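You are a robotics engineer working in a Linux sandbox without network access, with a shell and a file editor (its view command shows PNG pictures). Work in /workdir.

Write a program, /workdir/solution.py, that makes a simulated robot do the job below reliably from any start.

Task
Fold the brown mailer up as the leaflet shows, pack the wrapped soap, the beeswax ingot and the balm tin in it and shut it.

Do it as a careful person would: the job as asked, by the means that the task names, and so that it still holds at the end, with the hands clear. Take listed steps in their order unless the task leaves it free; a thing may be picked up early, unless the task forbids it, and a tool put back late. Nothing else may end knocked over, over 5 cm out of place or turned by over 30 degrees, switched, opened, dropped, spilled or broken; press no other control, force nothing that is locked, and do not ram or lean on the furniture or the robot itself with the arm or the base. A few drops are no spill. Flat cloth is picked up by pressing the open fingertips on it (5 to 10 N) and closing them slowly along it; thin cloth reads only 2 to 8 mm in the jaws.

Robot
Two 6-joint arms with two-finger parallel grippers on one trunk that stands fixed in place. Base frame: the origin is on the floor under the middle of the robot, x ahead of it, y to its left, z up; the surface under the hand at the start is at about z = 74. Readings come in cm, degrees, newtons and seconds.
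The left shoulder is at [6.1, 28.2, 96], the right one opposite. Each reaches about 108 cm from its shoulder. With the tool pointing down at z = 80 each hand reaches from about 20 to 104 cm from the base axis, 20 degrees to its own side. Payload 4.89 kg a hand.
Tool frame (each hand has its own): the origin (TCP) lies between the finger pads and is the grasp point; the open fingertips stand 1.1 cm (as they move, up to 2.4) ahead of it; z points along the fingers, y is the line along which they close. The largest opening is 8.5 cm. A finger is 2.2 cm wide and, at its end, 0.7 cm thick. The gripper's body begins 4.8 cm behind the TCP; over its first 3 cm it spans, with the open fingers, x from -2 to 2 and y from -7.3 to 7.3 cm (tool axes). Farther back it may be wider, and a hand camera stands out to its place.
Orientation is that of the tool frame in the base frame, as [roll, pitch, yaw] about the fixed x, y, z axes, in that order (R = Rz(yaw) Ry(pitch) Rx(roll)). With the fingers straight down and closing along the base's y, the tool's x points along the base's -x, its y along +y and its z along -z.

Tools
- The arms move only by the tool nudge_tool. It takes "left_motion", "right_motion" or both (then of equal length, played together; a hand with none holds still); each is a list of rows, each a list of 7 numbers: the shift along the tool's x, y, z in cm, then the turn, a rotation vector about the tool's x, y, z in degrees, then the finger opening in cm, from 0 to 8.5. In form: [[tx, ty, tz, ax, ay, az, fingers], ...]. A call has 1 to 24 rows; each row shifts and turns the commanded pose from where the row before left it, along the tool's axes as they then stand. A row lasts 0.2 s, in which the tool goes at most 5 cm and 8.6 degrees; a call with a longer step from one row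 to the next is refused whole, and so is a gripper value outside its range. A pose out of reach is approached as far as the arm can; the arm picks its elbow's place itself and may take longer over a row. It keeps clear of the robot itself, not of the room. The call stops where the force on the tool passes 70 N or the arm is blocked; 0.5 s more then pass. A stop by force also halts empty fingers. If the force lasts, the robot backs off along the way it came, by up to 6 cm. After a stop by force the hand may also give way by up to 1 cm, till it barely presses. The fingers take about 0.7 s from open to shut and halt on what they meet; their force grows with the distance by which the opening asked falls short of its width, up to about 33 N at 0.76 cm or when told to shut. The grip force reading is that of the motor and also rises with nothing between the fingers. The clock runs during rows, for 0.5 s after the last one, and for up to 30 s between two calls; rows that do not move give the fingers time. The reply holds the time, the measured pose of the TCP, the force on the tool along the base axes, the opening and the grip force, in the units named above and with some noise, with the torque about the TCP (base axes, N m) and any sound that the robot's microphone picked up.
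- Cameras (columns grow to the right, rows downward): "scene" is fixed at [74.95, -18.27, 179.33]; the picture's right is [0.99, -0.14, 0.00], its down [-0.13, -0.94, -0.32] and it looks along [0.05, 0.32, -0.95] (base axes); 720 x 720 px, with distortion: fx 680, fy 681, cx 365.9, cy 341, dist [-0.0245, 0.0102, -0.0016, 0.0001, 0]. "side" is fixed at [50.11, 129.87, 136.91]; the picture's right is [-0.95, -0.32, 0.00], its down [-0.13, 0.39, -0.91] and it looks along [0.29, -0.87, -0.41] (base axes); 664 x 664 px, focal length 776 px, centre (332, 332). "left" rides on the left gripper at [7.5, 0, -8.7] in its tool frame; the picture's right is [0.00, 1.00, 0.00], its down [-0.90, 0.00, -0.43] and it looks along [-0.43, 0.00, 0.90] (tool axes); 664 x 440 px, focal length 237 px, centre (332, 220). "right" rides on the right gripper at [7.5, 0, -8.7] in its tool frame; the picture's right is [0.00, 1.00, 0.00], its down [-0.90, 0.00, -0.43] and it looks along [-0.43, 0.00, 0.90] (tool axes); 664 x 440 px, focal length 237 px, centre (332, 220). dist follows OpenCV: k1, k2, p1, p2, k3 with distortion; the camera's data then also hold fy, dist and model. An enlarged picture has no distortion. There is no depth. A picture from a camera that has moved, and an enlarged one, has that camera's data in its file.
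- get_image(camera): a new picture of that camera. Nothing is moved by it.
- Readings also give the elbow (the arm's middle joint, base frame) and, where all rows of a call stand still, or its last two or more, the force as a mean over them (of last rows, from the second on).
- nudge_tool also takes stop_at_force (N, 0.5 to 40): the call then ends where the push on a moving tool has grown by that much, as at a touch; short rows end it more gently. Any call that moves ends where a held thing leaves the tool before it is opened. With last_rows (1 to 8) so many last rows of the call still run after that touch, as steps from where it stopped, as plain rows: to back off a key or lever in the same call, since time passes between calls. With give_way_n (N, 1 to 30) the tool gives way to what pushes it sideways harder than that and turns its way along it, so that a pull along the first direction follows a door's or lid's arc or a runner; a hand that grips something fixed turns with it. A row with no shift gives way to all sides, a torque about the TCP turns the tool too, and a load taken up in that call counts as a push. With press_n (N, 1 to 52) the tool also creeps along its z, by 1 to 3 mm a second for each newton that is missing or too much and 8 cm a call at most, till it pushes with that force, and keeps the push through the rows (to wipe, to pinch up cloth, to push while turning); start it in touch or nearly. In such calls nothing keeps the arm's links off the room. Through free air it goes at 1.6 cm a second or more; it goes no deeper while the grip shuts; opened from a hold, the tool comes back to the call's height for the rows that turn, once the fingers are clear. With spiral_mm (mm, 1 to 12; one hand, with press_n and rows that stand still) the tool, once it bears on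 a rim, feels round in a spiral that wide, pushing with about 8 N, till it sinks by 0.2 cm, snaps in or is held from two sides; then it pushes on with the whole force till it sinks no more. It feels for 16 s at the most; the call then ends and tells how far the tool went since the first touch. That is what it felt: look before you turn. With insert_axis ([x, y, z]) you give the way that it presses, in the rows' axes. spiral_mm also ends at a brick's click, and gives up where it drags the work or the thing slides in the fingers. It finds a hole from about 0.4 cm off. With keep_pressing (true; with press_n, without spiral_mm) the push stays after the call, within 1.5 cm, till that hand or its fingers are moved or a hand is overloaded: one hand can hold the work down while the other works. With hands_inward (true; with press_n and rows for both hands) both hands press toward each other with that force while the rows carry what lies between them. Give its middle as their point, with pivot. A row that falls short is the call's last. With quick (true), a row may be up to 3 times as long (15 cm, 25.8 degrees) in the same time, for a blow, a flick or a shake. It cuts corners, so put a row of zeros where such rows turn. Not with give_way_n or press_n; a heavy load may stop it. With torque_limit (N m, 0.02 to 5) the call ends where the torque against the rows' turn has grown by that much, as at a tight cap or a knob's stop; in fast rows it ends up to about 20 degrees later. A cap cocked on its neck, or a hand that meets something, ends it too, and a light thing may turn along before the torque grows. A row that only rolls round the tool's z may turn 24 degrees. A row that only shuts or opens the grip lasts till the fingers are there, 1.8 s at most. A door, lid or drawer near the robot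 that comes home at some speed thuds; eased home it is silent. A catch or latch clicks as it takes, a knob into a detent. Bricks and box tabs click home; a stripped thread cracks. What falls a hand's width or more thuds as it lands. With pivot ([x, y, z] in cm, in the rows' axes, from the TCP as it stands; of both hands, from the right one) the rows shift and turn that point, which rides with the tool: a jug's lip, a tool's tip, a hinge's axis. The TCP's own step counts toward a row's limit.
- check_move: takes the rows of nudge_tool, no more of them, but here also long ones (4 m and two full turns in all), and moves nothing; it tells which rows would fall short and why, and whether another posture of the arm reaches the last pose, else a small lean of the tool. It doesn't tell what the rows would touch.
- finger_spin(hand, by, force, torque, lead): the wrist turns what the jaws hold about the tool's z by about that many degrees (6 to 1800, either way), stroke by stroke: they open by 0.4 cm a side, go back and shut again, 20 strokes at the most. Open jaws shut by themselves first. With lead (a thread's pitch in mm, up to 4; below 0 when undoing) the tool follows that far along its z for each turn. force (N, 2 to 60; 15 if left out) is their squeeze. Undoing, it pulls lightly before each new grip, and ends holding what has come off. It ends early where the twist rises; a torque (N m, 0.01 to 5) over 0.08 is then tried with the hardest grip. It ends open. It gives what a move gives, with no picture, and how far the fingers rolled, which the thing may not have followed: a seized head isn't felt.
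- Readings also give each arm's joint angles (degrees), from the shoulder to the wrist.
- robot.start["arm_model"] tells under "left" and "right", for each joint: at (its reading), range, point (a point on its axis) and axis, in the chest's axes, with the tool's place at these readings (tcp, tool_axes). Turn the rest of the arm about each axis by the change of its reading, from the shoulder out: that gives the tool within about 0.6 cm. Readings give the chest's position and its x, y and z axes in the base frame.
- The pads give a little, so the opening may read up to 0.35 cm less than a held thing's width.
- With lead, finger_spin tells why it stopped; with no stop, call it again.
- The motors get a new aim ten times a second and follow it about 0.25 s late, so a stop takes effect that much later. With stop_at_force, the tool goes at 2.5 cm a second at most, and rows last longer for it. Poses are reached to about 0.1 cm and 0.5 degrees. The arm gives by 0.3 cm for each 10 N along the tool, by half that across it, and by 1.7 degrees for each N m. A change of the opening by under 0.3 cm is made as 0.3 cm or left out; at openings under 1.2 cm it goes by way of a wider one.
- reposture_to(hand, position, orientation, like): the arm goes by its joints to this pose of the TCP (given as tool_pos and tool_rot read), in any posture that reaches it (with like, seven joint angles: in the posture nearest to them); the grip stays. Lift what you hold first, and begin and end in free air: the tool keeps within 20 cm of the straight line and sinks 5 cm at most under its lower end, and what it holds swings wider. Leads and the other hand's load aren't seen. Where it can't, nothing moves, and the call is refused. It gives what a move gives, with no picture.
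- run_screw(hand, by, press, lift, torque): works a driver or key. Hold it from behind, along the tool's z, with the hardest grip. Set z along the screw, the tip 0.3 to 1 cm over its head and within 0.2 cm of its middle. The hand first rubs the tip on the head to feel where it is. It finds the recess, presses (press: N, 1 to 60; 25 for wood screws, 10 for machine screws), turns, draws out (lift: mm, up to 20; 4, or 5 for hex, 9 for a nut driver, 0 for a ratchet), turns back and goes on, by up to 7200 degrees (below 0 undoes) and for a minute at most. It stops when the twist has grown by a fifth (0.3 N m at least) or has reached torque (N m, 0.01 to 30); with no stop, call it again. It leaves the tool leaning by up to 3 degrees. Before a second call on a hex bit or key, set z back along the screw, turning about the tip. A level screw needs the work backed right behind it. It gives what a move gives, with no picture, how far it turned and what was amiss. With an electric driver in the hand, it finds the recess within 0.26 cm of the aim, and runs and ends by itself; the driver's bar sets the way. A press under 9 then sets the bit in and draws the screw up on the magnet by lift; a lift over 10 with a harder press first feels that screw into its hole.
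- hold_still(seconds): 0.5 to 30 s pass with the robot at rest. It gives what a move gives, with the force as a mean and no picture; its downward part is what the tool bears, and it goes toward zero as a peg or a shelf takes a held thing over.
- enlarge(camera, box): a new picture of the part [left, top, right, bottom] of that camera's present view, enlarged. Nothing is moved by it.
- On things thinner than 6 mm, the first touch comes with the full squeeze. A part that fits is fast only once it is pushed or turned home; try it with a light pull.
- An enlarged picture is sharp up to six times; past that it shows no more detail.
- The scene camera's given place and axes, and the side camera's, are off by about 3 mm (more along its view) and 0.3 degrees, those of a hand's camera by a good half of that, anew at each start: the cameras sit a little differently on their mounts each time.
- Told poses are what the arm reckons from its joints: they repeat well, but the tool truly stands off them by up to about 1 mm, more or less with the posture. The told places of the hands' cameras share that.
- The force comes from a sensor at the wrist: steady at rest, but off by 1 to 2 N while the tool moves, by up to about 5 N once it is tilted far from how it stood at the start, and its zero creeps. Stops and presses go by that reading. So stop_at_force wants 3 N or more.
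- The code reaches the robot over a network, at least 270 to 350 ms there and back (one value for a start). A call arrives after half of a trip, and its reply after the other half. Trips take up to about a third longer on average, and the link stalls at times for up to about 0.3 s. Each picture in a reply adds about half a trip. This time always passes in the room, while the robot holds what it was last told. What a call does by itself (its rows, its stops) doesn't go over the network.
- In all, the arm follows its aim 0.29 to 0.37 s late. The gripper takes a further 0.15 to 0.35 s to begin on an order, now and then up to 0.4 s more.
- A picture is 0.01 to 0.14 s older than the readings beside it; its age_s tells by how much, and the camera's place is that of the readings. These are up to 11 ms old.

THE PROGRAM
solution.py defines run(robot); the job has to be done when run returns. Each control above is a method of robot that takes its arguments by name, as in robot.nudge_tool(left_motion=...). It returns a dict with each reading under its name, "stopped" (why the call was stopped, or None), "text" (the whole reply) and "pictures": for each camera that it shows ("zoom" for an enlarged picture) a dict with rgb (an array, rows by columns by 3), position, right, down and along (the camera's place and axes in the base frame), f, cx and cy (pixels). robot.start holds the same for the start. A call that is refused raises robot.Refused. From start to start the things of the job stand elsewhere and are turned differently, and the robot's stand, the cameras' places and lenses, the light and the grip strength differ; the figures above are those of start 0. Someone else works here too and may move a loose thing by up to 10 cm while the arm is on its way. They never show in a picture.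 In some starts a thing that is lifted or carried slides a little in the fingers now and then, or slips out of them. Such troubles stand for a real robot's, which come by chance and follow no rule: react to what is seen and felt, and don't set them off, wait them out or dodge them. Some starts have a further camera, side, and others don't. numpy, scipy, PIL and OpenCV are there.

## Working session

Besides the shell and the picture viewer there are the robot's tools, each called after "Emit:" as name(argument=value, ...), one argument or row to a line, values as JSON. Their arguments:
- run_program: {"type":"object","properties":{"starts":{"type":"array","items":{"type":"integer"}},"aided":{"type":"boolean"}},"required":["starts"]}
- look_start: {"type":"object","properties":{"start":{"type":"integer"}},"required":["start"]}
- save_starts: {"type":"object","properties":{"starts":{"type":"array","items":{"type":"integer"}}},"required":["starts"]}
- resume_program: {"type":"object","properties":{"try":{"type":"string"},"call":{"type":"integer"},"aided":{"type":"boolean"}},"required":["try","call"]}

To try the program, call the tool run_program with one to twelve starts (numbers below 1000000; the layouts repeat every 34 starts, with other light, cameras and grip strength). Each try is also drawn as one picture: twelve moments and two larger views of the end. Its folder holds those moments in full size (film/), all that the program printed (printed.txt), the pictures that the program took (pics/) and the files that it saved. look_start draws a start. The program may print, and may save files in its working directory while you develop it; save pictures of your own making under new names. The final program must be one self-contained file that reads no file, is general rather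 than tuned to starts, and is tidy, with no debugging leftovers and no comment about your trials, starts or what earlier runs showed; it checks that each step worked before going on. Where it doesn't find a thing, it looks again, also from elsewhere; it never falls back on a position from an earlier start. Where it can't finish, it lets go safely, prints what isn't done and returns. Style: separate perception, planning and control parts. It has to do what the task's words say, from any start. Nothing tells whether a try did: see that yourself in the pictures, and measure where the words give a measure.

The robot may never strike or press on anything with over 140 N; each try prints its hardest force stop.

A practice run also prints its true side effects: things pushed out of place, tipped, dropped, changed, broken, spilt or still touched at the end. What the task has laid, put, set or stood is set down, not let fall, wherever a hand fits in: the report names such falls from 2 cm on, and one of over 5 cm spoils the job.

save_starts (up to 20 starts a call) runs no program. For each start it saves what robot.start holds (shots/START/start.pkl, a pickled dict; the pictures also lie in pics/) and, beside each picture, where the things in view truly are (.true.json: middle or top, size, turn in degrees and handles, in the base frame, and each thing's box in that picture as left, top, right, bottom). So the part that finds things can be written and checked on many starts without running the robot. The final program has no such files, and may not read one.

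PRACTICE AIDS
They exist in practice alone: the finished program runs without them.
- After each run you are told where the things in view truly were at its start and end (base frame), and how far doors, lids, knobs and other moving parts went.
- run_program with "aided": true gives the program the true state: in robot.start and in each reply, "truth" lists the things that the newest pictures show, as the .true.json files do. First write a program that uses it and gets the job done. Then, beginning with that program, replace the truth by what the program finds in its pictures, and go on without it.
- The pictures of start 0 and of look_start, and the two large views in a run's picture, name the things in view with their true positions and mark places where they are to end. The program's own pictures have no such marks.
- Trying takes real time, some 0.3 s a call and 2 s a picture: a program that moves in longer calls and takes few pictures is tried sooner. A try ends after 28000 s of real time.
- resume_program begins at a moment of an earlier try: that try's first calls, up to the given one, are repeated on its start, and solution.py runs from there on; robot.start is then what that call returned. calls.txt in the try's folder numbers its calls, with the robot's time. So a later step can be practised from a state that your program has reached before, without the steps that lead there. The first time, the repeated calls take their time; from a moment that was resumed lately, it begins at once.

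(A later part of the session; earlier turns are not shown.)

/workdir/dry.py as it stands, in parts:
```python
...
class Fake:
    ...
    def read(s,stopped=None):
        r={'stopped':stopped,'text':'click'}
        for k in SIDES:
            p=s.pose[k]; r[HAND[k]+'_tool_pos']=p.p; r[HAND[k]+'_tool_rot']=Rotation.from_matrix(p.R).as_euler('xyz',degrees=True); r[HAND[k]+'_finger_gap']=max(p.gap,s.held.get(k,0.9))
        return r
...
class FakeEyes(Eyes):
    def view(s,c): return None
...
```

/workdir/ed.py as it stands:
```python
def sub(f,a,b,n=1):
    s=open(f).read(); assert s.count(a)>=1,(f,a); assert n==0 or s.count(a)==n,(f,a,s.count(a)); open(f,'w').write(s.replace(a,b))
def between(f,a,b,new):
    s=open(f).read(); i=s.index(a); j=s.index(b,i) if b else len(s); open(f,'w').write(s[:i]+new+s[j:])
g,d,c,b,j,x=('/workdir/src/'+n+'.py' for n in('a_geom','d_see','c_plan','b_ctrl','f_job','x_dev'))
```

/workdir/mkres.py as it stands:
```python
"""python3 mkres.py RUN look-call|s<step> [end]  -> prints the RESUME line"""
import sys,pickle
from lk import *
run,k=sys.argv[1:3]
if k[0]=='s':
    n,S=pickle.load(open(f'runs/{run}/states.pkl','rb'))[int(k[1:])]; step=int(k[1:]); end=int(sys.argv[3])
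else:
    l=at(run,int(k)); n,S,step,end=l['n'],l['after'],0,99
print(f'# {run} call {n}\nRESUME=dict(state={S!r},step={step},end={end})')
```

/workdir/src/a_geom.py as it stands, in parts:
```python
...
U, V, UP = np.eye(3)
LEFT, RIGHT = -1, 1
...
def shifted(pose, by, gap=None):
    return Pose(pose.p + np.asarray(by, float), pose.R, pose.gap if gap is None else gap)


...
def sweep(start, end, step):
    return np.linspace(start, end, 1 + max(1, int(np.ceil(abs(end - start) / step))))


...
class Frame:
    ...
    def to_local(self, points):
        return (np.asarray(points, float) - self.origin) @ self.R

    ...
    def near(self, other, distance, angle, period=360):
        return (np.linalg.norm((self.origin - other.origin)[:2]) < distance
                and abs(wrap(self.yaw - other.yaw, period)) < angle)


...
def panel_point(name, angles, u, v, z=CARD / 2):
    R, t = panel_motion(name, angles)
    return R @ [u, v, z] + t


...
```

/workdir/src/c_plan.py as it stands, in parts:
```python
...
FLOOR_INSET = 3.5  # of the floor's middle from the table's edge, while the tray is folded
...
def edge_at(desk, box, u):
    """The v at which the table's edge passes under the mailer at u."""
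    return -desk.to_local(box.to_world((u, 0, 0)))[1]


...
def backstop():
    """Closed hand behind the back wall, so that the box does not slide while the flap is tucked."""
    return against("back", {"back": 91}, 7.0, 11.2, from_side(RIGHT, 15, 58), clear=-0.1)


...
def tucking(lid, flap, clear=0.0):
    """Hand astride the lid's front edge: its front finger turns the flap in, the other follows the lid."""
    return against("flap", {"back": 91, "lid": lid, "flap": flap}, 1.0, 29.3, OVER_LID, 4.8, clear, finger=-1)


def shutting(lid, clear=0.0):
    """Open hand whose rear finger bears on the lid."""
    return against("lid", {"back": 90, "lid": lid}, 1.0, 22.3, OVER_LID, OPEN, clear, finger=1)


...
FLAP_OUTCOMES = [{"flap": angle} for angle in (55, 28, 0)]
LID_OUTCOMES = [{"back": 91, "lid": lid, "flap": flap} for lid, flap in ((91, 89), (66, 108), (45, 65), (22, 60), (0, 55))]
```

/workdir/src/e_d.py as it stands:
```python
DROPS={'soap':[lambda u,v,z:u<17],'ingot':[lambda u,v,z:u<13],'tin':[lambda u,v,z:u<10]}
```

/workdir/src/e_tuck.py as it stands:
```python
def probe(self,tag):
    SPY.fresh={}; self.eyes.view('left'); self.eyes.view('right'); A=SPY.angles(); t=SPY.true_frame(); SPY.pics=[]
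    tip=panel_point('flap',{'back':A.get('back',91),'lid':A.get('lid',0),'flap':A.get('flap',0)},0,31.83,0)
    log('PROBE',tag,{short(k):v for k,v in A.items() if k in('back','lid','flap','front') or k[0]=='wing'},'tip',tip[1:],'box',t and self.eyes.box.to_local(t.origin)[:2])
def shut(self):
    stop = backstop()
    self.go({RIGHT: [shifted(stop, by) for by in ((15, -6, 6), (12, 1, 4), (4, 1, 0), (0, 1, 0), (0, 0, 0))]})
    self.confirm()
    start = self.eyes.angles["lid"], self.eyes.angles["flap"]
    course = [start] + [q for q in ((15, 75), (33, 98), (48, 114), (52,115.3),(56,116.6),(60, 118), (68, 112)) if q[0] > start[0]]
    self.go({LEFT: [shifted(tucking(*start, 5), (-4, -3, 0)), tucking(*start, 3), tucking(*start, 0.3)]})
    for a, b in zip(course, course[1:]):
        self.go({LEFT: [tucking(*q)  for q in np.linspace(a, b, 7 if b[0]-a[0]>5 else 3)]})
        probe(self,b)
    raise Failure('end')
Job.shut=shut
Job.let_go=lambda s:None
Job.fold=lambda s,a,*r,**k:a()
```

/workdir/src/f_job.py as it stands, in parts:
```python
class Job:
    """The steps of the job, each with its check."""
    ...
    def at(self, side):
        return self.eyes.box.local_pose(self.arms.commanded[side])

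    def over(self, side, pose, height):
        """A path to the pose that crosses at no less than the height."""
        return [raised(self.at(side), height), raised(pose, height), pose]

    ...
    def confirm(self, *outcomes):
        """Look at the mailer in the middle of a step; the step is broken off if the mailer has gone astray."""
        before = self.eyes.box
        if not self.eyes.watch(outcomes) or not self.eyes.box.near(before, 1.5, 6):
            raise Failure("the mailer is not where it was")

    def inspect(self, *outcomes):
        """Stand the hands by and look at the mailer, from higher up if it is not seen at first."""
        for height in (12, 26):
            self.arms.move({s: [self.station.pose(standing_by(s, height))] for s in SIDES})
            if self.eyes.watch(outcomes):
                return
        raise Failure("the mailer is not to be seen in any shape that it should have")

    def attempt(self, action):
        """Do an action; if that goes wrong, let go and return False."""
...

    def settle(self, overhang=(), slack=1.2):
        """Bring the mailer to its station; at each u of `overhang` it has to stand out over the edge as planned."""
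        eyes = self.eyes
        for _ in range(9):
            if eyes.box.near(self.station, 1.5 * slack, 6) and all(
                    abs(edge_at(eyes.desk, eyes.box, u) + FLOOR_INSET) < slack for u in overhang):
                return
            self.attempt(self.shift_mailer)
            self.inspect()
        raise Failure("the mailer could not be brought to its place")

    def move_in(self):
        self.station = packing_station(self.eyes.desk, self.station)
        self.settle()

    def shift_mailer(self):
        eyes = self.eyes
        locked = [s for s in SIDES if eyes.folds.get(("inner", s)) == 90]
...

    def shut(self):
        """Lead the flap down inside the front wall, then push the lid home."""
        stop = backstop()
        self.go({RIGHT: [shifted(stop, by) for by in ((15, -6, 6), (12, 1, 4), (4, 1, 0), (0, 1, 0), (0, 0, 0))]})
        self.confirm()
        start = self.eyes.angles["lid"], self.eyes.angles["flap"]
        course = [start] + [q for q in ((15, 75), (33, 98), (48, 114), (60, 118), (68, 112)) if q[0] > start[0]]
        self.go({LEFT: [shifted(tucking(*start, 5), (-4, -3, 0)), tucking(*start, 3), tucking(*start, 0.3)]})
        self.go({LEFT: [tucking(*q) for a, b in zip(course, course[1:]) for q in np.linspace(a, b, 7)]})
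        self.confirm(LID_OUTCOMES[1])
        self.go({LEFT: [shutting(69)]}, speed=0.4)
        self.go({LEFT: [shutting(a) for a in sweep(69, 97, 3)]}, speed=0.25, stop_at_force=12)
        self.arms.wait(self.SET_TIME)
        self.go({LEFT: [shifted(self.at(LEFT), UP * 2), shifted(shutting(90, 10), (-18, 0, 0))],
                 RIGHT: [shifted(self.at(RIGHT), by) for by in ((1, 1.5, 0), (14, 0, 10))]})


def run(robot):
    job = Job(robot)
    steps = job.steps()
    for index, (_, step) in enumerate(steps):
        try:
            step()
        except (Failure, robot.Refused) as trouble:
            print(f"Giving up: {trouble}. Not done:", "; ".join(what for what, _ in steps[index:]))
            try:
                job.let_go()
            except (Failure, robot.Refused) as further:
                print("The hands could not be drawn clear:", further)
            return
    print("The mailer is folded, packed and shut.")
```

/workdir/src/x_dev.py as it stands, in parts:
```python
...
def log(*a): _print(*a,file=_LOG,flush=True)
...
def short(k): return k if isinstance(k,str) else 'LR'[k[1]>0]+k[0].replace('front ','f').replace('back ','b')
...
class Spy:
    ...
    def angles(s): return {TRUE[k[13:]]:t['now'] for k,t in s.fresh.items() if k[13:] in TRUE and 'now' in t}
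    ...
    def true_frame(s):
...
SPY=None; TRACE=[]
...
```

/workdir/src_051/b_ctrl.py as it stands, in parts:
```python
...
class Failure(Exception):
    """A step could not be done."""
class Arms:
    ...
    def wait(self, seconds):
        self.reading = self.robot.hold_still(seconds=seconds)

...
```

```bash
cd /workdir; cat runs/058*/log.txt | sed 's/  */ /g' | cut -c1-200
```

```text
STEP 9 pack the wrapped soap after call 1
[2] seek<pack t=763.4 | r [23.18 5.81 22.33] F[0 0 1] g8.52 p25
[3] LOOK seek<pack right | no ingot [8.3 0.3 1.2] | tin [2.8 1.6] 0 err 0.2 =1.00 =0.20
[4] LOOK seek<pack scene | ingot [10. -0.8] 3 err 2.0 | tin [4.3 0.7] 1 err 2.0 =1.00 =0.91
[5] seek<pack t=769.1 | r [ 0.03 -0.99 13.36] F[0 1 0] g8.52 p42
[6] LOOK seek<pack right | soap [-3.7 -0.1] 1 err 0.3 | ingot [ 8.1 -0.1] 3 err 0.4 | tin [2.5 1.4] 1 err 0.1 =0.84 =0.99 =0.92
[7] push_aside<fetch t=773.1 | r [0.3 0.75 3.89] F[ 0 -1 3] g0.0 p41
[8] push_aside<fetch t=775.2 TOUCH | r [0.33 0.79 2.27] F[0 0 2] g0.0 p41
[9] push_aside<fetch t=776.7 | r [1.31 0.86 4.61] F[0 1 0] g0.0 p40
[10] seek<pack t=778.8 | r [ 0.09 -1.01 13.39] F[0 0 0] g8.52 p42
[11] LOOK seek<pack right | soap [-3.8 -0. ] 1 err 0.2 | ingot [ 8.1 -0.1] 4 err 0.4 | tin [2.5 1.5] 0 err 0.2 =0.84 =0.99 =0.92
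[12] push_aside<fetch t=782.8 | r [0.25 0.88 3.8 ] F[ 1 -1 3] g0.0 p41
[13] push_aside<fetch t=785.0 TOUCH | r [0.19 0.86 2.19] F[ 0 -1 1] g0.0 p41
[14] push_aside<fetch t=786.5 | r [1.27 0.9 4.57] F[0 0 1] g0.0 p40
[15] seek<pack t=788.5 | r [ 0.09 -1. 13.36] F[0 0 0] g8.52 p42
[16] LOOK seek<pack right | soap [-3.8 0. ] 1 err 0.2 | ingot [ 8. -0.1] 4 err 0.4 | tin [2.7 1.6] 0 err 0.1 =0.84 =0.98 =0.95
[17] push_aside<fetch t=792.5 | r [0.25 0.9 3.78] F[ 0 -1 3] g0.0 p41
[18] push_aside<fetch t=794.7 TOUCH | r [0.2 0.91 2.14] F[0 0 2] g0.0 p41
[19] push_aside<fetch t=796.2 | r [1.25 0.95 4.51] F[1 0 0] g0.0 p40
[20] seek<pack t=798.3 | r [ 0.07 -0.97 13.36] F[0 0 1] g8.52 p42
[21] LOOK seek<pack right | soap [-3.8 0.1] 1 err 0.1 | ingot [ 8.1 -0.1] 3 err 0.4 | tin [2.8 1.7] 1 err 0.1 =0.84 =0.98 =0.97
[22] push_aside<fetch t=802.2 | r [0.22 1.01 3.79] F[ 0 -1 3] g0.0 p41
[23] push_aside<fetch t=804.5 TOUCH | r [0.14 1. 1.9 ] F[0 0 0] g0.0 p41
[24] push_aside<fetch t=805.9 | r [1.23 1.03 4.32] F[0 0 0] g0.0 p40
[25] seek<pack t=808.0 | r [ 0.05 -0.94 13.47] F[0 0 0] g8.52 p42
[26] LOOK seek<pack right | soap [-3.8 -0. ] 1 err 0.3 | ingot [ 8.1 -0. ] 3 err 0.4 | tin [3.2 1.8] 0 err 0.1 =0.83 =0.98 =0.95
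[27] push_aside<fetch t=812.0 | r [0.24 0.93 3.93] F[0 0 2] g0.0 p41
[28] push_aside<fetch t=814.5 TOUCH | r [0.23 0.89 1.48] F[0 0 2] g0.0 p41
[29] push_aside<fetch t=816.0 | r [1.25 0.95 3.82] F[0 0 0] g0.0 p40
[30] seek<pack t=818.3 | r [ 0.07 -0.91 13.35] F[0 0 1] g8.52 p42
[31] LOOK seek<pack right | soap [-3.8 0. ] 1 err 0.3 | ingot [ 8. -0.] 5 err 0.4 | tin [3.7 1.9] 0 err 0.1 =1.00 =0.94 =0.80
[32] push_aside<fetch t=822.5 | r [0.23 1.01 3.82] F[ 0 -1 3] g0.0 p41
[33] push_aside<fetch t=824.8 | r [0.28 1.01 1.02] F[0 0 1] g0.0 p41
[34] push_aside<fetch t=827.0 | r [-1.9 1. 1.05] F[1 1 0] g0.0 p42
[35] push_aside<fetch t=828.5 | r [-0.87 1.02 3.41] F[0 0 0] g0.0 p42
[36] seek<pack t=830.8 | r [ 0.07 -0.9 13.31] F[0 0 0] g8.52 p42
[37] LOOK seek<pack right | soap [-5.3 0. ] 0 err 0.4 | ingot [ 7.9 -0.1] -2 err 0.3 | tin [3.4 1.9] -0 err 0.2 =0.75 =0.90 =1.00
[38] pack t=834.2 | r [24.08 -8.86 11.91] F[0 0 0] g0.0 p14
STEP 10 pack the beeswax ingot after call 38
[39] seek<pack t=836.9 | r [23.18 5.97 22.32] F[0 0 0] g8.52 p25
[40] LOOK seek<pack right | no ingot [8. 0.3 1.2] | tin [3.8 2. ] 0 err 0.3 =0.85
[41] LOOK seek<pack scene | ingot [ 9.7 -0.7] 3 err 2.0 | tin [5.4 1.1] -0 err 2.0 =0.99 =0.92
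[42] push_aside<fetch t=845.8 | r [6.55 0.36 9.5 ] F[0 0 0] g0.0 p38
[43] push_aside<fetch t=847.5 | r [6.53 0.33 3.86] F[0 0 2] g0.0 p38
[44] push_aside<fetch t=849.6 TOUCH | r [6.56 0.31 2.25] F[0 0 1] g0.0 p38
[45] push_aside<fetch t=851.1 | r [5.58 0.31 4.61] F[0 0 0] g0.0 p38
[46] seek<pack t=852.8 | r [ 0.09 -0.72 13.09] F[0 0 0] g7.72 p42
[47] LOOK seek<pack right | soap [-5.4 -0. ] 0 err 0.4 | ingot [7.7 0.1] 6 err 0.4 | tin [3.4 2. ] 0 err 0.1 =1.00 =0.82 =0.82
[48] push_aside<fetch t=857.2 | r [4.53 1.1 3.89] F[ 0 -1 3] g0.0 p39
[49] push_aside<fetch t=859.2 TOUCH | r [4.57 1.09 2.34] F[1 0 2] g0.0 p38
[50] push_aside<fetch t=860.7 | r [3.58 1.13 4.74] F[0 0 0] g0.0 p39
[51] seek<pack t=862.8 | r [ 0.09 -0.82 13.34] F[0 0 0] g8.48 p42
[52] LOOK seek<pack right | soap [-5.4 0. ] 1 err 0.4 | ingot [7.6 0.1] 5 err 0.5 | tin [3.3 2. ] 0 err 0.1 =1.00 =0.90 =0.81
[53] push_aside<fetch t=867.2 | r [4.46 1.11 3.87] F[ 0 -1 3] g0.0 p39
[54] push_aside<fetch t=869.2 TOUCH | r [4.54 1.08 2.36] F[0 0 2] g0.0 p39
[55] push_aside<fetch t=870.7 | r [3.53 1.13 4.72] F[0 0 0] g0.0 p39
[56] seek<pack t=872.8 | r [ 0.09 -0.81 13.42] F[0 0 1] g8.52 p42
[57] LOOK seek<pack right | soap [-5.4 0. ] 1 err 0.4 | ingot [7.7 0. ] 6 err 0.5 | tin [3.3 2. ] 0 err 0.2 =1.00 =0.88 =0.82
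[58] push_aside<fetch t=877.2 | r [4.5 1.06 3.84] F[0 0 2] g0.0 p39
[59] push_aside<fetch t=879.3 TOUCH | r [4.54 1.07 2.37] F[1 1 3] g0.0 p39
[60] push_aside<fetch t=880.8 | r [3.54 1.11 4.73] F[0 0 0] g0.0 p39
[61] seek<pack t=882.9 | r [ 0.11 -0.83 13.37] F[0 0 0] g8.52 p42
[62] LOOK seek<pack right | soap [-5.4 -0. ] 0 err 0.4 | ingot [7.7 0.1] 5 err 0.5 | tin [3.3 2. ] -0 err 0.2 =0.99 =0.83 =0.81
[63] push_aside<fetch t=887.4 | r [4.51 1.1 3.88] F[0 0 3] g0.0 p39
[64] push_aside<fetch t=889.4 TOUCH | r [4.57 1.09 2.35] F[0 0 2] g0.0 p38
[65] push_aside<fetch t=890.9 | r [3.59 1.15 4.78] F[0 0 0] g0.0 p39
[66] seek<pack t=893.0 | r [ 0.1 -0.74 13.33] F[0 0 1] g8.52 p42
[67] LOOK seek<pack right | soap [-5.4 0. ] 0 err 0.4 | ingot [7.6 0.1] 5 err 0.4 | tin [3.2 2.1] 0 err 0.1 =1.00 =0.84 =0.81
[68] push_aside<fetch t=897.4 | r [4.49 1.12 3.87] F[ 0 -1 3] g0.0 p39
[69] push_aside<fetch t=899.4 TOUCH | r [4.52 1.15 2.36] F[ 1 -1 3] g0.0 p39
[70] push_aside<fetch t=900.9 | r [3.52 1.19 4.73] F[0 0 0] g0.0 p39
[71] seek<pack t=903.0 | r [ 0.11 -0.7 13.13] F[0 0 0] g7.92 p42
[72] LOOK seek<pack right | soap [-5.4 0.1] 1 err 0.3 | ingot [7.7 0.1] 6 err 0.4 | tin [3.2 2.1] 1 err 0.1 =1.00 =0.86 =0.81
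[73] push_aside<fetch t=907.4 | r [4.53 1.21 3.82] F[0 0 3] g0.0 p38
[74] push_aside<fetch t=909.4 TOUCH | r [4.55 1.18 2.36] F[0 1 2] g0.0 p38
[75] push_aside<fetch t=910.9 | r [3.57 1.19 4.72] F[0 0 0] g0.0 p39
[76] seek<pack t=913.0 | r [ 0.11 -0.82 13.35] F[0 0 0] g8.52 p42
[77] LOOK seek<pack right | soap [-5.4 0. ] 1 err 0.4 | ingot [7.6 0.1] 6 err 0.4 | tin [3.1 2.1] 0 err 0.1 =1.00 =0.88 =0.81
[78] push_aside<fetch t=917.5 | r [4.49 1.18 3.87] F[ 0 -1 3] g0.0 p39
[79] push_aside<fetch t=919.5 TOUCH | r [4.53 1.19 2.35] F[0 0 2] g0.0 p39
[80] push_aside<fetch t=921.0 | r [3.47 1.17 4.7 ] F[0 0 0] g0.0 p39
[81] seek<pack t=923.1 | r [ 0.08 -0.74 13.35] F[0 0 0] g8.52 p42
[82] LOOK seek<pack right | soap [-5.4 0. ] 1 err 0.4 | ingot [7.7 0.1] 5 err 0.4 | tin [3.1 2.2] 0 err 0.1 =1.00 =0.87 =0.81
[83] push_aside<fetch t=927.7 | r [4.45 1.2 3.91] F[0 0 3] g0.0 p39
[84] push_aside<fetch t=929.7 TOUCH | r [4.5 1.23 2.36] F[-1 1 2] g0.0 p38
[85] push_aside<fetch t=931.2 | r [3.52 1.25 4.81] F[0 0 0] g0.0 p39
[86] seek<pack t=933.2 | r [ 0.08 -0.72 13.42] F[0 0 0] g8.52 p42
[87] LOOK seek<pack right | soap [-5.4 0.1] 0 err 0.4 | ingot [7.7 0.1] 6 err 0.4 | tin [3.1 2.2] 1 err 0.1 =0.99 =0.86 =0.81
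[88] push_aside<fetch t=937.7 | r [4.49 1.24 3.84] F[ 0 -1 3] g0.0 p39
[89] push_aside<fetch t=939.9 TOUCH | r [4.55 1.32 2.35] F[0 0 2] g0.0 p38
[90] push_aside<fetch t=941.5 | r [3.54 1.25 4.74] F[0 0 0] g0.0 p39
[91] seek<pack t=943.6 | r [ 0.07 -0.78 13.35] F[0 0 0] g8.52 p42
[92] LOOK seek<pack right | soap [-5.4 0. ] 1 err 0.4 | ingot [7.7 0.1] 6 err 0.4 | tin [3.1 2.2] 0 err 0.1 =0.99 =0.85 =0.81
[93] push_aside<fetch t=948.0 | r [4.5 1.26 3.85] F[ 0 -1 3] g0.0 p39
[94] push_aside<fetch t=950.0 TOUCH | r [4.52 1.21 2.36] F[0 1 1] g0.0 p39
[95] push_aside<fetch t=951.5 | r [3.56 1.2 4.73] F[0 0 0] g0.0 p39
[96] seek<pack t=953.6 | r [ 0.1 -0.76 13.39] F[0 0 1] g8.52 p42
[97] LOOK seek<pack right | soap [-5.4 0. ] -0 err 0.4 | ingot [7.7 0.1] 6 err 0.4 | tin [3. 2.2] 1 err 0.1 =1.00 =0.86 =0.81
[98] push_aside<fetch t=958.0 | r [4.54 1.26 3.86] F[ 0 -1 3] g0.0 p39
[99] push_aside<fetch t=960.0 TOUCH | r [4.51 1.17 2.33] F[0 0 1] g0.0 p39
[100] push_aside<fetch t=961.5 | r [3.55 1.23 4.72] F[0 0 0] g0.0 p39
PRINT Giving up: the beeswax ingot does not come to lie in the tray. Not done: pack the beeswax ingot; pack the balm tin
```

```bash
cd /workdir; python3 mkres.py 057_start211 s15 16 > src/e_res.py; ./mk dev e_res.py e_tuck.py; head -c 60 src/e_res.py
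```

```text
1718 solution.py
# 057_start211 call 330
RESUME=dict(state={'table': 73.94933
```

Emit:
resume_program(
  try="057_start211",
  call=330,
  aided=true,
)

```text
start 211: the program ran to its end; ended at 793 s after 27 calls; force stops 0; side effects: order box back is still touched; order box flap is still touched; picture: runs/059_start211/film.png
truly, at the start (base frame, cm): brown mailer middle [78.8, 28.8, 74.1], turned -161.0 degrees; wrapped soap middle [77.1, -26.0, 75.8], turned -150.0 degrees; brown mailer inside top [79.0, 28.4, 74.3], turned -161.0 degrees; beeswax ingot middle [73.0, -18.9, 75.7], turned -150.0 degrees; balm tin middle [68.9, -11.8, 75.7], turned -150.0 degrees; brown mailer right front ear middle [63.5, 33.8, 74.1], turned to -0.0 degrees (shut 90.0, open 0.0); brown mailer right inner wall middle [58.8, 21.9, 74.1], turned to 0.0 degrees (shut 90.0, open 0.0); brown mailer right wall top middle [62.3, 23.1, 74.1], turned to 0.0 degrees (shut 90.0, open 0.0); brown mailer right outer wall middle [65.8, 24.3, 74.1], turned to -0.0 degrees (shut 90.0, open 0.0); order board middle [73.0, -18.9, 74.4], turned -150.0 degrees; brown mailer front wall middle [75.7, 38.1, 74.1], turned to 0.0 degrees (shut 90.0, open 0.0); brown mailer right back ear middle [69.8, 15.5, 74.1], turned to 0.0 degrees (shut 90.0, open 0.0); brown mailer right lid wing middle [74.1, 6.5, 74.1], turned to 0.0 degrees (shut 90.0, open 0.0); brown mailer back wall middle [82.0, 19.5, 74.1], turned to -0.0 degrees (shut 90.0, open 0.0)
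truly, at the end (base frame, cm): brown mailer middle [69.2, 22.2, 74.1], turned -92.0 degrees; wrapped soap middle [69.7, 27.9, 75.2], turned 179.0 degrees; brown mailer inside top [69.6, 22.2, 74.3], turned -92.0 degrees; beeswax ingot middle [69.6, 15.7, 75.1], turned -177.0 degrees; balm tin middle [71.0, 21.4, 75.1], turned -152.0 degrees; brown mailer tuck flap middle [64.0, 22.4, 81.6], turned to 114.0 degrees (shut 90.0, open 0.0); brown mailer lid middle [69.5, 22.2, 82.8], turned to 71.4 degrees (shut 90.0, open 0.0); brown mailer front wall middle [62.8, 22.4, 77.5], turned to 89.5 degrees (shut 90.0, open 0.0); brown mailer right wall top middle [68.9, 12.2, 80.9], turned to 91.5 degrees (shut 90.0, open 0.0); brown mailer right inner wall middle [69.0, 12.6, 77.6], turned to 87.9 degrees (shut 90.0, open 0.0); brown mailer right outer wall middle [68.9, 11.9, 77.6], turned to 89.6 degrees (shut 90.0, open 0.0); brown mailer right lid wing middle [68.4, 13.0, 80.4], turned to 89.1 degrees (shut 90.0, open 0.0); brown mailer back wall middle [75.6, 22.1, 77.6], turned to 91.1 degrees (shut 90.0, open 0.0); brown mailer left lid wing middle [68.9, 31.5, 80.4], turned to 89.4 degrees (shut 90.0, open 0.0); brown mailer right front ear middle [65.4, 12.3, 77.4], turned to 89.6 degrees (shut 90.0, open 0.0); brown mailer left wall top middle [69.5, 32.3, 80.9], turned to 92.0 degrees (shut 90.0, open 0.0)
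truly, parts that move: brown mailer right front ear turns from 90 (shut) to 0 (open) degrees: -0 at the start, -0 to 89.6 on the way, 89.6 at the end; brown mailer right inner wall turns from 90 (shut) to 0 (open) degrees: 0 at the start, 0 to 87.9 on the way, 87.9 at the end; brown mailer right wall top turns from 90 (shut) to 0 (open) degrees: 0 at the start, 0 to 91.6 on the way, 91.5 at the end; brown mailer right outer wall turns from 90 (shut) to 0 (open) degrees: -0 at the start, -0 to 89.6 on the way, 89.6 at the end; brown mailer front wall turns from 90 (shut) to 0 (open) degrees: 0 at the start, 0 to 89.7 on the way, 89.5 at the end; brown mailer right back ear turns from 90 (shut) to 0 (open) degrees: 0 at the start, 0 to 0 on the way, 0 at the end; brown mailer right lid wing turns from 90 (shut) to 0 (open) degrees: 0 at the start, 0 to 89.1 on the way, 89.1 at the end; brown mailer back wall turns from 90 (shut) to 0 (open) degrees: -0 at the start, -0 to 91.1 on the way, 91.1 at the end
Giving up: end. Not done: shut the lid
```

```bash
cd /workdir; cat runs/059*/log.txt | sed 's/  */ /g' | cut -c1-200 | head -40
```

```text
STEP 15 shut the lid after call 1
[2] shut t=764.6 | r [7.04 7.57 4.91] F[0 0 0] g0.0 p16
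[5] LOOK confirm<shut watch s0.86 609 609 =0.86 -> True [ 68.87 22.19 -91.06] err [ 0.03 -0.13] 0.1 
[6] shut t=772.6 | l [ 1.06 5.92 23.24] F[-1 0 1] g4.84 p6
[7] shut t=774.9 | l [ 0.96 1.45 20.11] F[-1 0 2] g4.84 p6
PROBE (15, 75) {'flap': 73.8, 'Rwing': 89.1, 'back': 91.1, 'lid': 15.1, 'Lwing': 89.4, 'front': 89.7} tip [-3.39 19.04] box [-0.04 0.14]
[10] shut t=778.1 | l [ 0.95 -1.31 15.89] F[ 0 -1 4] g4.88 p6
PROBE (33, 98) {'flap': 94.4, 'lid': 33.9, 'Rwing': 89.1, 'back': 91.1, 'Lwing': 89.4, 'front': 89.7} tip [-5.74 13.33] box [-0.04 0.14]
[13] shut t=781.3 | l [ 0.9 -2.2 12.54] F[-1 -3 3] g4.88 p6
PROBE (48, 114) {'flap': 106.4, 'lid': 48.8, 'Rwing': 89.1, 'back': 91.1, 'front': 89.7, 'Lwing': 89.4} tip [-5.87 9.35] box [-0.12 0.33]
[16] shut t=783.7 | l [ 0.91 -2.41 11.76] F[-2 -3 3] g4.91 p6
PROBE (52, 115.3) {'flap': 107.3, 'lid': 52.7, 'Rwing': 89.1, 'back': 91.1, 'front': 89.7, 'Lwing': 89.4} tip [-5.92 8.49] box [-0.12 0.33]
[19] shut t=786.1 | l [ 0.86 -2.6 10.89] F[-1 -3 3] g4.91 p6
PROBE (56, 116.6) {'flap': 107.6, 'lid': 56.9, 'Rwing': 89.1, 'back': 91.1, 'front': 89.7, 'Lwing': 89.4} tip [-5.96 7.58] box [-0.09 0.34]
[22] shut t=788.5 | l [ 0.87 -2.72 10.19] F[-2 -4 2] g4.91 p6
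PROBE (60, 118) {'flap': 108.0, 'lid': 60.2, 'Rwing': 89.1, 'front': 89.7, 'back': 91.1, 'Lwing': 89.4} tip [-5.94 6.87] box [-0.12 0.43]
[25] shut t=791.7 | l [ 0.86 -3.26 8.71] F[ 0 -2 4] g4.97 p6
PROBE (68, 112) {'flap': 105.1, 'lid': 70.5, 'front': 89.5, 'Rwing': 89.1, 'back': 91.1, 'Lwing': 89.4} tip [-6.04 4.7 ] box [-0.12 0.43]
PRINT Giving up: end. Not done: shut the lid
```

```bash
cd /workdir; cat > /tmp/e2.py <<'EOF'
exec(open('/workdir/ed.py').read())
sub(c,'''def shutting(lid, clear=0.0):''','''def tuck_course(lid, flap):
    """Angles of lid and flap, from the given ones on, along which the flap's edge passes well inside the front wall."""
    bend = partial(np.interp, xp=(0, 15, 33, 48, 60, 68), fp=(55, 77, 102, 120, 125, 114))
    return [(lid, a) for a in sweep(flap, bend(lid), 4)] + [(a, bend(a)) for a in sweep(lid, 68, 2)]


def shutting(lid, clear=0.0):''')
sub(c,'''LID_OUTCOMES = [{"back": 91, "lid": lid, "flap": flap} for lid, flap in ((91, 89), (66, 108), (45, 65), (22, 60), (0, 55))]''',
'''LID_OUTCOMES = [{"back": 91, "lid": lid, "flap": flap} for lid, flap in ((91, 89), (68, 105), (45, 62), (22, 60), (0, 55))]
TUCKED = 64  # the lid's angle past which the flap's edge is below the top of the front wall''')
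between(j,"    def shut(self):","def run(robot):",'''    def shut(self):
        """Tuck the flap in, then push the lid home."""
        stop = backstop()
        self.go({RIGHT: [shifted(stop, by) for by in ((15, -6, 6), (12, 1, 4), (4, 1, 0), (0, 1, 0), (0, 0, 0))]})
        self.confirm()
        if (lid := self.eyes.angles["lid"]) < TUCKED:
            self.tuck_flap()
        else:
            self.go({LEFT: self.over(LEFT, shutting(lid, 2), 16)})
        self.go({LEFT: [shutting(69)]}, speed=0.4)
        self.go({LEFT: [shutting(a) for a in sweep(69, 97, 3)]}, speed=0.25, stop_at_force=12)
        self.arms.wait(self.SET_TIME)
        self.go({LEFT: [shifted(self.at(LEFT), UP * 2), shifted(shutting(90, 10), (-18, 0, 0))],
                 RIGHT: [shifted(self.at(RIGHT), by) for by in ((1, 1.5, 0), (14, 0, 10))]})

    def tuck_flap(self):
        """Lead the flap down inside the front wall."""
        start = self.eyes.angles["lid"], self.eyes.angles["flap"]
        self.go({LEFT: [shifted(tucking(*start, 5), (-4, -3, 0)), tucking(*start, 3), tucking(*start, 0.3)]})
        self.go({LEFT: [tucking(*angles) for angles in tuck_course(*start)]})
        self.confirm(LID_OUTCOMES[1])
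        if self.eyes.angles["lid"] < TUCKED:
            raise Failure("the flap has not gone in")


''')
between(j,"    def settle(self, overhang=(), slack=1.2):","    def move_in(self):",'''    def settle(self, overhang=(), slack=1.2):
        """Bring the mailer to its station; at each u of `overhang` it has to stand out over the edge as planned.

        Once its lid is on the way down, there is nothing to take it by and it stays where it is.
        """
        eyes, setbacks = self.eyes, 0
        for _ in range(9):
            if eyes.folds.get("lid") or eyes.box.near(self.station, 1.5 * slack, 6) and all(
                    abs(edge_at(eyes.desk, eyes.box, u) + FLOOR_INSET) < slack for u in overhang):
                return
            if setbacks == 3:
                break
            setbacks += not self.attempt(self.shift_mailer)
            self.inspect()
        raise Failure("the mailer could not be brought to its place")

''')
EOF
python3 /tmp/e2.py; cat > src/e_tuck.py <<'EOF'
def probe(self,tag):
    SPY.fresh={}; self.eyes.view('left'); self.eyes.view('right'); A=SPY.angles(); t=SPY.true_frame(); SPY.pics=[]
    tip=panel_point('flap',{'back':A.get('back',91),'lid':A.get('lid',0),'flap':A.get('flap',0)},0,31.83,0)
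    log('PROBE',tag,{short(k):v for k,v in A.items() if k in('back','lid','flap')},'tip',tip[1:],'box',t and self.eyes.box.to_local(t.origin)[:2])
_tc=tuck_course; _n=[0]
def tuck_course(lid,flap):
    _n[0]+=1; C=_tc(lid,flap)
    if _n[0]==1 and SABOTAGE: return [(a,min(b,SABOTAGE)) for a,b in C]
    return C
_go=Job.go
def go(self,paths,**o):
    P=paths.get(LEFT,[])
    if len(P)>12 and not o:
        _go(self,{LEFT:P[:-4]}); probe(self,'60'); return _go(self,{LEFT:P[-4:]})
    return _go(self,paths,**o)
Job.go=go
def dev_steps(j,st):
    def fin():
        st[15][1](); j.arms.wait(30); probe(j,'end')
    return st[:15]+[('shut',fin)]
EOF
echo "SABOTAGE=112" > src/e_d.py; ./mk dev e_res.py e_tuck.py e_d.py
```

```text
1741 solution.py
```

Emit:
resume_program(
  try="057_start211",
  call=330,
  aided=true,
)

```text
start 211: the program ran to its end; ended at 882 s after 42 calls; force stops 0; side effects: none; picture: runs/060_start211/film.png
truly, at the start (base frame, cm): brown mailer middle [78.8, 28.8, 74.1], turned -161.0 degrees; wrapped soap middle [77.1, -26.0, 75.8], turned -150.0 degrees; brown mailer inside top [79.0, 28.4, 74.3], turned -161.0 degrees; beeswax ingot middle [73.0, -18.9, 75.7], turned -150.0 degrees; balm tin middle [68.9, -11.8, 75.7], turned -150.0 degrees; brown mailer right front ear middle [63.5, 33.8, 74.1], turned to -0.0 degrees (shut 90.0, open 0.0); brown mailer right inner wall middle [58.8, 21.9, 74.1], turned to 0.0 degrees (shut 90.0, open 0.0); brown mailer right wall top middle [62.3, 23.1, 74.1], turned to 0.0 degrees (shut 90.0, open 0.0); brown mailer right outer wall middle [65.8, 24.3, 74.1], turned to -0.0 degrees (shut 90.0, open 0.0); order board middle [73.0, -18.9, 74.4], turned -150.0 degrees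; brown mailer front wall middle [75.7, 38.1, 74.1], turned to 0.0 degrees (shut 90.0, open 0.0); brown mailer right back ear middle [69.8, 15.5, 74.1], turned to 0.0 degrees (shut 90.0, open 0.0); brown mailer right lid wing middle [74.1, 6.5, 74.1], turned to 0.0 degrees (shut 90.0, open 0.0); brown mailer back wall middle [82.0, 19.5, 74.1], turned to -0.0 degrees (shut 90.0, open 0.0)
truly, at the end (base frame, cm): brown mailer middle [69.3, 25.6, 74.1], turned -105.0 degrees; beeswax ingot middle [68.2, 19.0, 75.1], turned 169.0 degrees; brown mailer left front ear middle [68.5, 36.2, 77.5], turned to 89.6 degrees (shut 90.0, open 0.0); brown mailer left wall top middle [71.9, 35.3, 80.9], turned to 91.8 degrees (shut 90.0, open 0.0); brown mailer left outer wall middle [72.0, 35.6, 77.6], turned to 89.6 degrees (shut 90.0, open 0.0); brown mailer left lid wing middle [71.8, 34.5, 78.2], turned to 89.1 degrees (shut 90.0, open 0.0); brown mailer left inner wall middle [71.8, 34.9, 77.6], turned to 87.6 degrees (shut 90.0, open 0.0); brown mailer right wall top middle [66.7, 16.0, 80.9], turned to 91.3 degrees (shut 90.0, open 0.0); brown mailer right outer wall middle [66.6, 15.6, 77.6], turned to 89.6 degrees (shut 90.0, open 0.0); brown mailer front wall middle [63.1, 27.3, 77.5], turned to 89.3 degrees (shut 90.0, open 0.0); brown mailer tuck flap middle [63.4, 27.2, 77.4], turned to 88.5 degrees (shut 90.0, open 0.0); brown mailer right inner wall middle [66.8, 16.3, 77.6], turned to 88.1 degrees (shut 90.0, open 0.0); brown mailer right lid wing middle [67.0, 16.7, 78.2], turned to 89.1 degrees (shut 90.0, open 0.0); order board middle [73.0, -18.9, 74.4], turned -150.0 degrees; brown mailer lid middle [69.4, 25.6, 80.7], turned to 91.1 degrees (shut 90.0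, open 0.0); brown mailer back wall middle [75.5, 24.0, 77.6], turned to 91.0 degrees (shut 90.0, open 0.0)
truly, parts that move: brown mailer right front ear turns from 90 (shut) to 0 (open) degrees: -0 at the start, -0 to 89.6 on the way, 89.6 at the end; brown mailer right inner wall turns from 90 (shut) to 0 (open) degrees: 0 at the start, 0 to 88.1 on the way, 88.1 at the end; brown mailer right wall top turns from 90 (shut) to 0 (open) degrees: 0 at the start, 0 to 91.6 on the way, 91.3 at the end; brown mailer right outer wall turns from 90 (shut) to 0 (open) degrees: -0 at the start, -0 to 89.6 on the way, 89.6 at the end; brown mailer front wall turns from 90 (shut) to 0 (open) degrees: 0 at the start, 0 to 89.7 on the way, 89.3 at the end; brown mailer right back ear turns from 90 (shut) to 0 (open) degrees: 0 at the start, 0 to 0 on the way, 0 at the end; brown mailer right lid wing turns from 90 (shut) to 0 (open) degrees: 0 at the start, 0 to 89.1 on the way, 89.1 at the end; brown mailer back wall turns from 90 (shut) to 0 (open) degrees: -0 at the start, -0 to 91.1 on the way, 91 at the end
Setback: the flap has not gone in
The mailer is folded, packed and shut.
```

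```bash
cd /workdir; cat runs/060*/log.txt | sed 's/  */ /g' | cut -c1-200 | head -50
```

```text
STEP 15 shut after call 1
[2] shut t=764.6 | r [7.06 7.56 4.91] F[-1 0 0] g0.0 p16
[5] LOOK confirm<shut watch s0.87 608 609 =0.86 -> True [ 68.87 22.18 -90.96] err [ 0.02 -0.13] 0.1 
[6] tuck_flap<shut t=772.5 | l [ 1.03 5.86 23.19] F[-1 0 1] g4.84 p6
[7] tuck_flap<shut t=778.2 | l [ 0.97 -1.61 14.07] F[ 0 -2 4] g4.88 p6
[8] tuck_flap<shut t=781.1 | l [ 0.91 -3. 10.29] F[-1 -3 3] g4.91 p6
PROBE 60 {'flap': 103.7, 'lid': 60.3, 'back': 91.1} tip [-6.39 6.96] box [-0.05 0.42]
[11] tuck_flap<shut t=784.4 | l [ 0.88 -3.1 9.96] F[ 0 -4 27] g5.28 p6
[14] LOOK confirm<tuck_flap watch s0.76 420 420 =0.75 -> True [ 69.1 22.17 -91.4 ] err [ 0.07 -0.19] 0.1 back=91:91(91) lid=68:60(61) flap=105:99(102)
PRINT Setback: the flap has not gone in
[15] let_go t=792.4 | l [-23.72 -6.5 14.66] F[-1 0 0] g7.28 p-23 | r [23.96 9.4 12.03] F[-1 -1 0] g0.0 p4
[16] inspect t=797.1 | l [-23.59 -9.24 11.95] F[-1 0 0] g0.0 p-37 | r [24.38 -8. 12.03] F[-1 0 1] g0.0 p12
[19] LOOK inspect watch s0.73 -32 -123 -30 -168 -138 456 353 777 722 394 778 =0.88 -> True [ 69.03 25.48 -102.28] err [ 0.18 -0.1 ] -0.2 flap=62:60(61) lid=45:36(36)
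[20] shut t=805.4 | r [7.03 7.65 4.98] F[0 0 0] g0.0 p18
[23] LOOK confirm<shut watch s0.88 353 354 =0.68 -> True [ 69.01 25.51 -102.54] err [ 0.19 -0.02] 0.1 
[24] tuck_flap<shut t=813.3 | l [ 0.88 -3.87 15.78] F[-2 -4 4] g4.88 p-1
[25] tuck_flap<shut t=818.8 | l [ 0.86 -2.28 10.02] F[-1 -4 3] g4.84 p-0
PROBE 60 {'flap': 116.6, 'lid': 62.0, 'back': 90.4} tip [-4.93 6.53] box [-0.19 0.4 ]
[28] tuck_flap<shut t=821.4 | l [ 0.86 -3.02 8.68] F[-1 -1 3] g5.01 p-0
[31] LOOK confirm<tuck_flap watch s0.84 419 284 418 =0.78 -> True [ 69.24 25.47 -104.95] err [ 0.19 -0.15] 0.5 back=91:91(91) lid=68:69(70) flap=105:106(108)
[32] shut t=826.5 | l [ 1.05 -5.94 8.74] F[-2 -1 0] g8.48 p-2
[33] shut t=831.9 TOUCH | l [ 1.05 -6.6 5.07] F[ 0 -2 3] g8.52 p-2
[34] shut t=839.7 
[35] shut t=841.8 | l [-16.95 -6.67 15.64] F[-1 -1 0] g8.48 p-21 | r [20.76 7.62 14.9 ] F[-1 0 0] g0.0 p8
[36] inspect t=846.9 | l [-17.57 -13.9 11.98] F[-1 0 0] g0.0 p-37 | r [28.8 -1.33 11.94] F[-1 0 0] g0.0 p12
[39] LOOK inspect watch s1.00 745 621 462 531 445 =0.93 -> True [ 69.19 25.41 -105.15] err [ 0.26 -0.08] -0.2 flap=89:89(88) lid=91:87(91)
[40] t=880.8 
PROBE end {'flap': 88.5} tip [-0.12 19.59] box [-0.26 0.09]
PRINT The mailer is folded, packed and shut.
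```

```bash
cd /workdir; cat > /tmp/e3.py <<'EOF'
exec(open('/workdir/ed.py').read())
sub(j,'''            raise Failure("the flap has not gone in")''','''            self.go({LEFT: [tucking(*angles) for angles in reversed(tuck_course(33, 55))] + [tucking(33, 55, 5)]})
            raise Failure("the flap has not gone in")''')
EOF
python3 /tmp/e3.py; ./mk dev
```

```text
1719 solution.py
```

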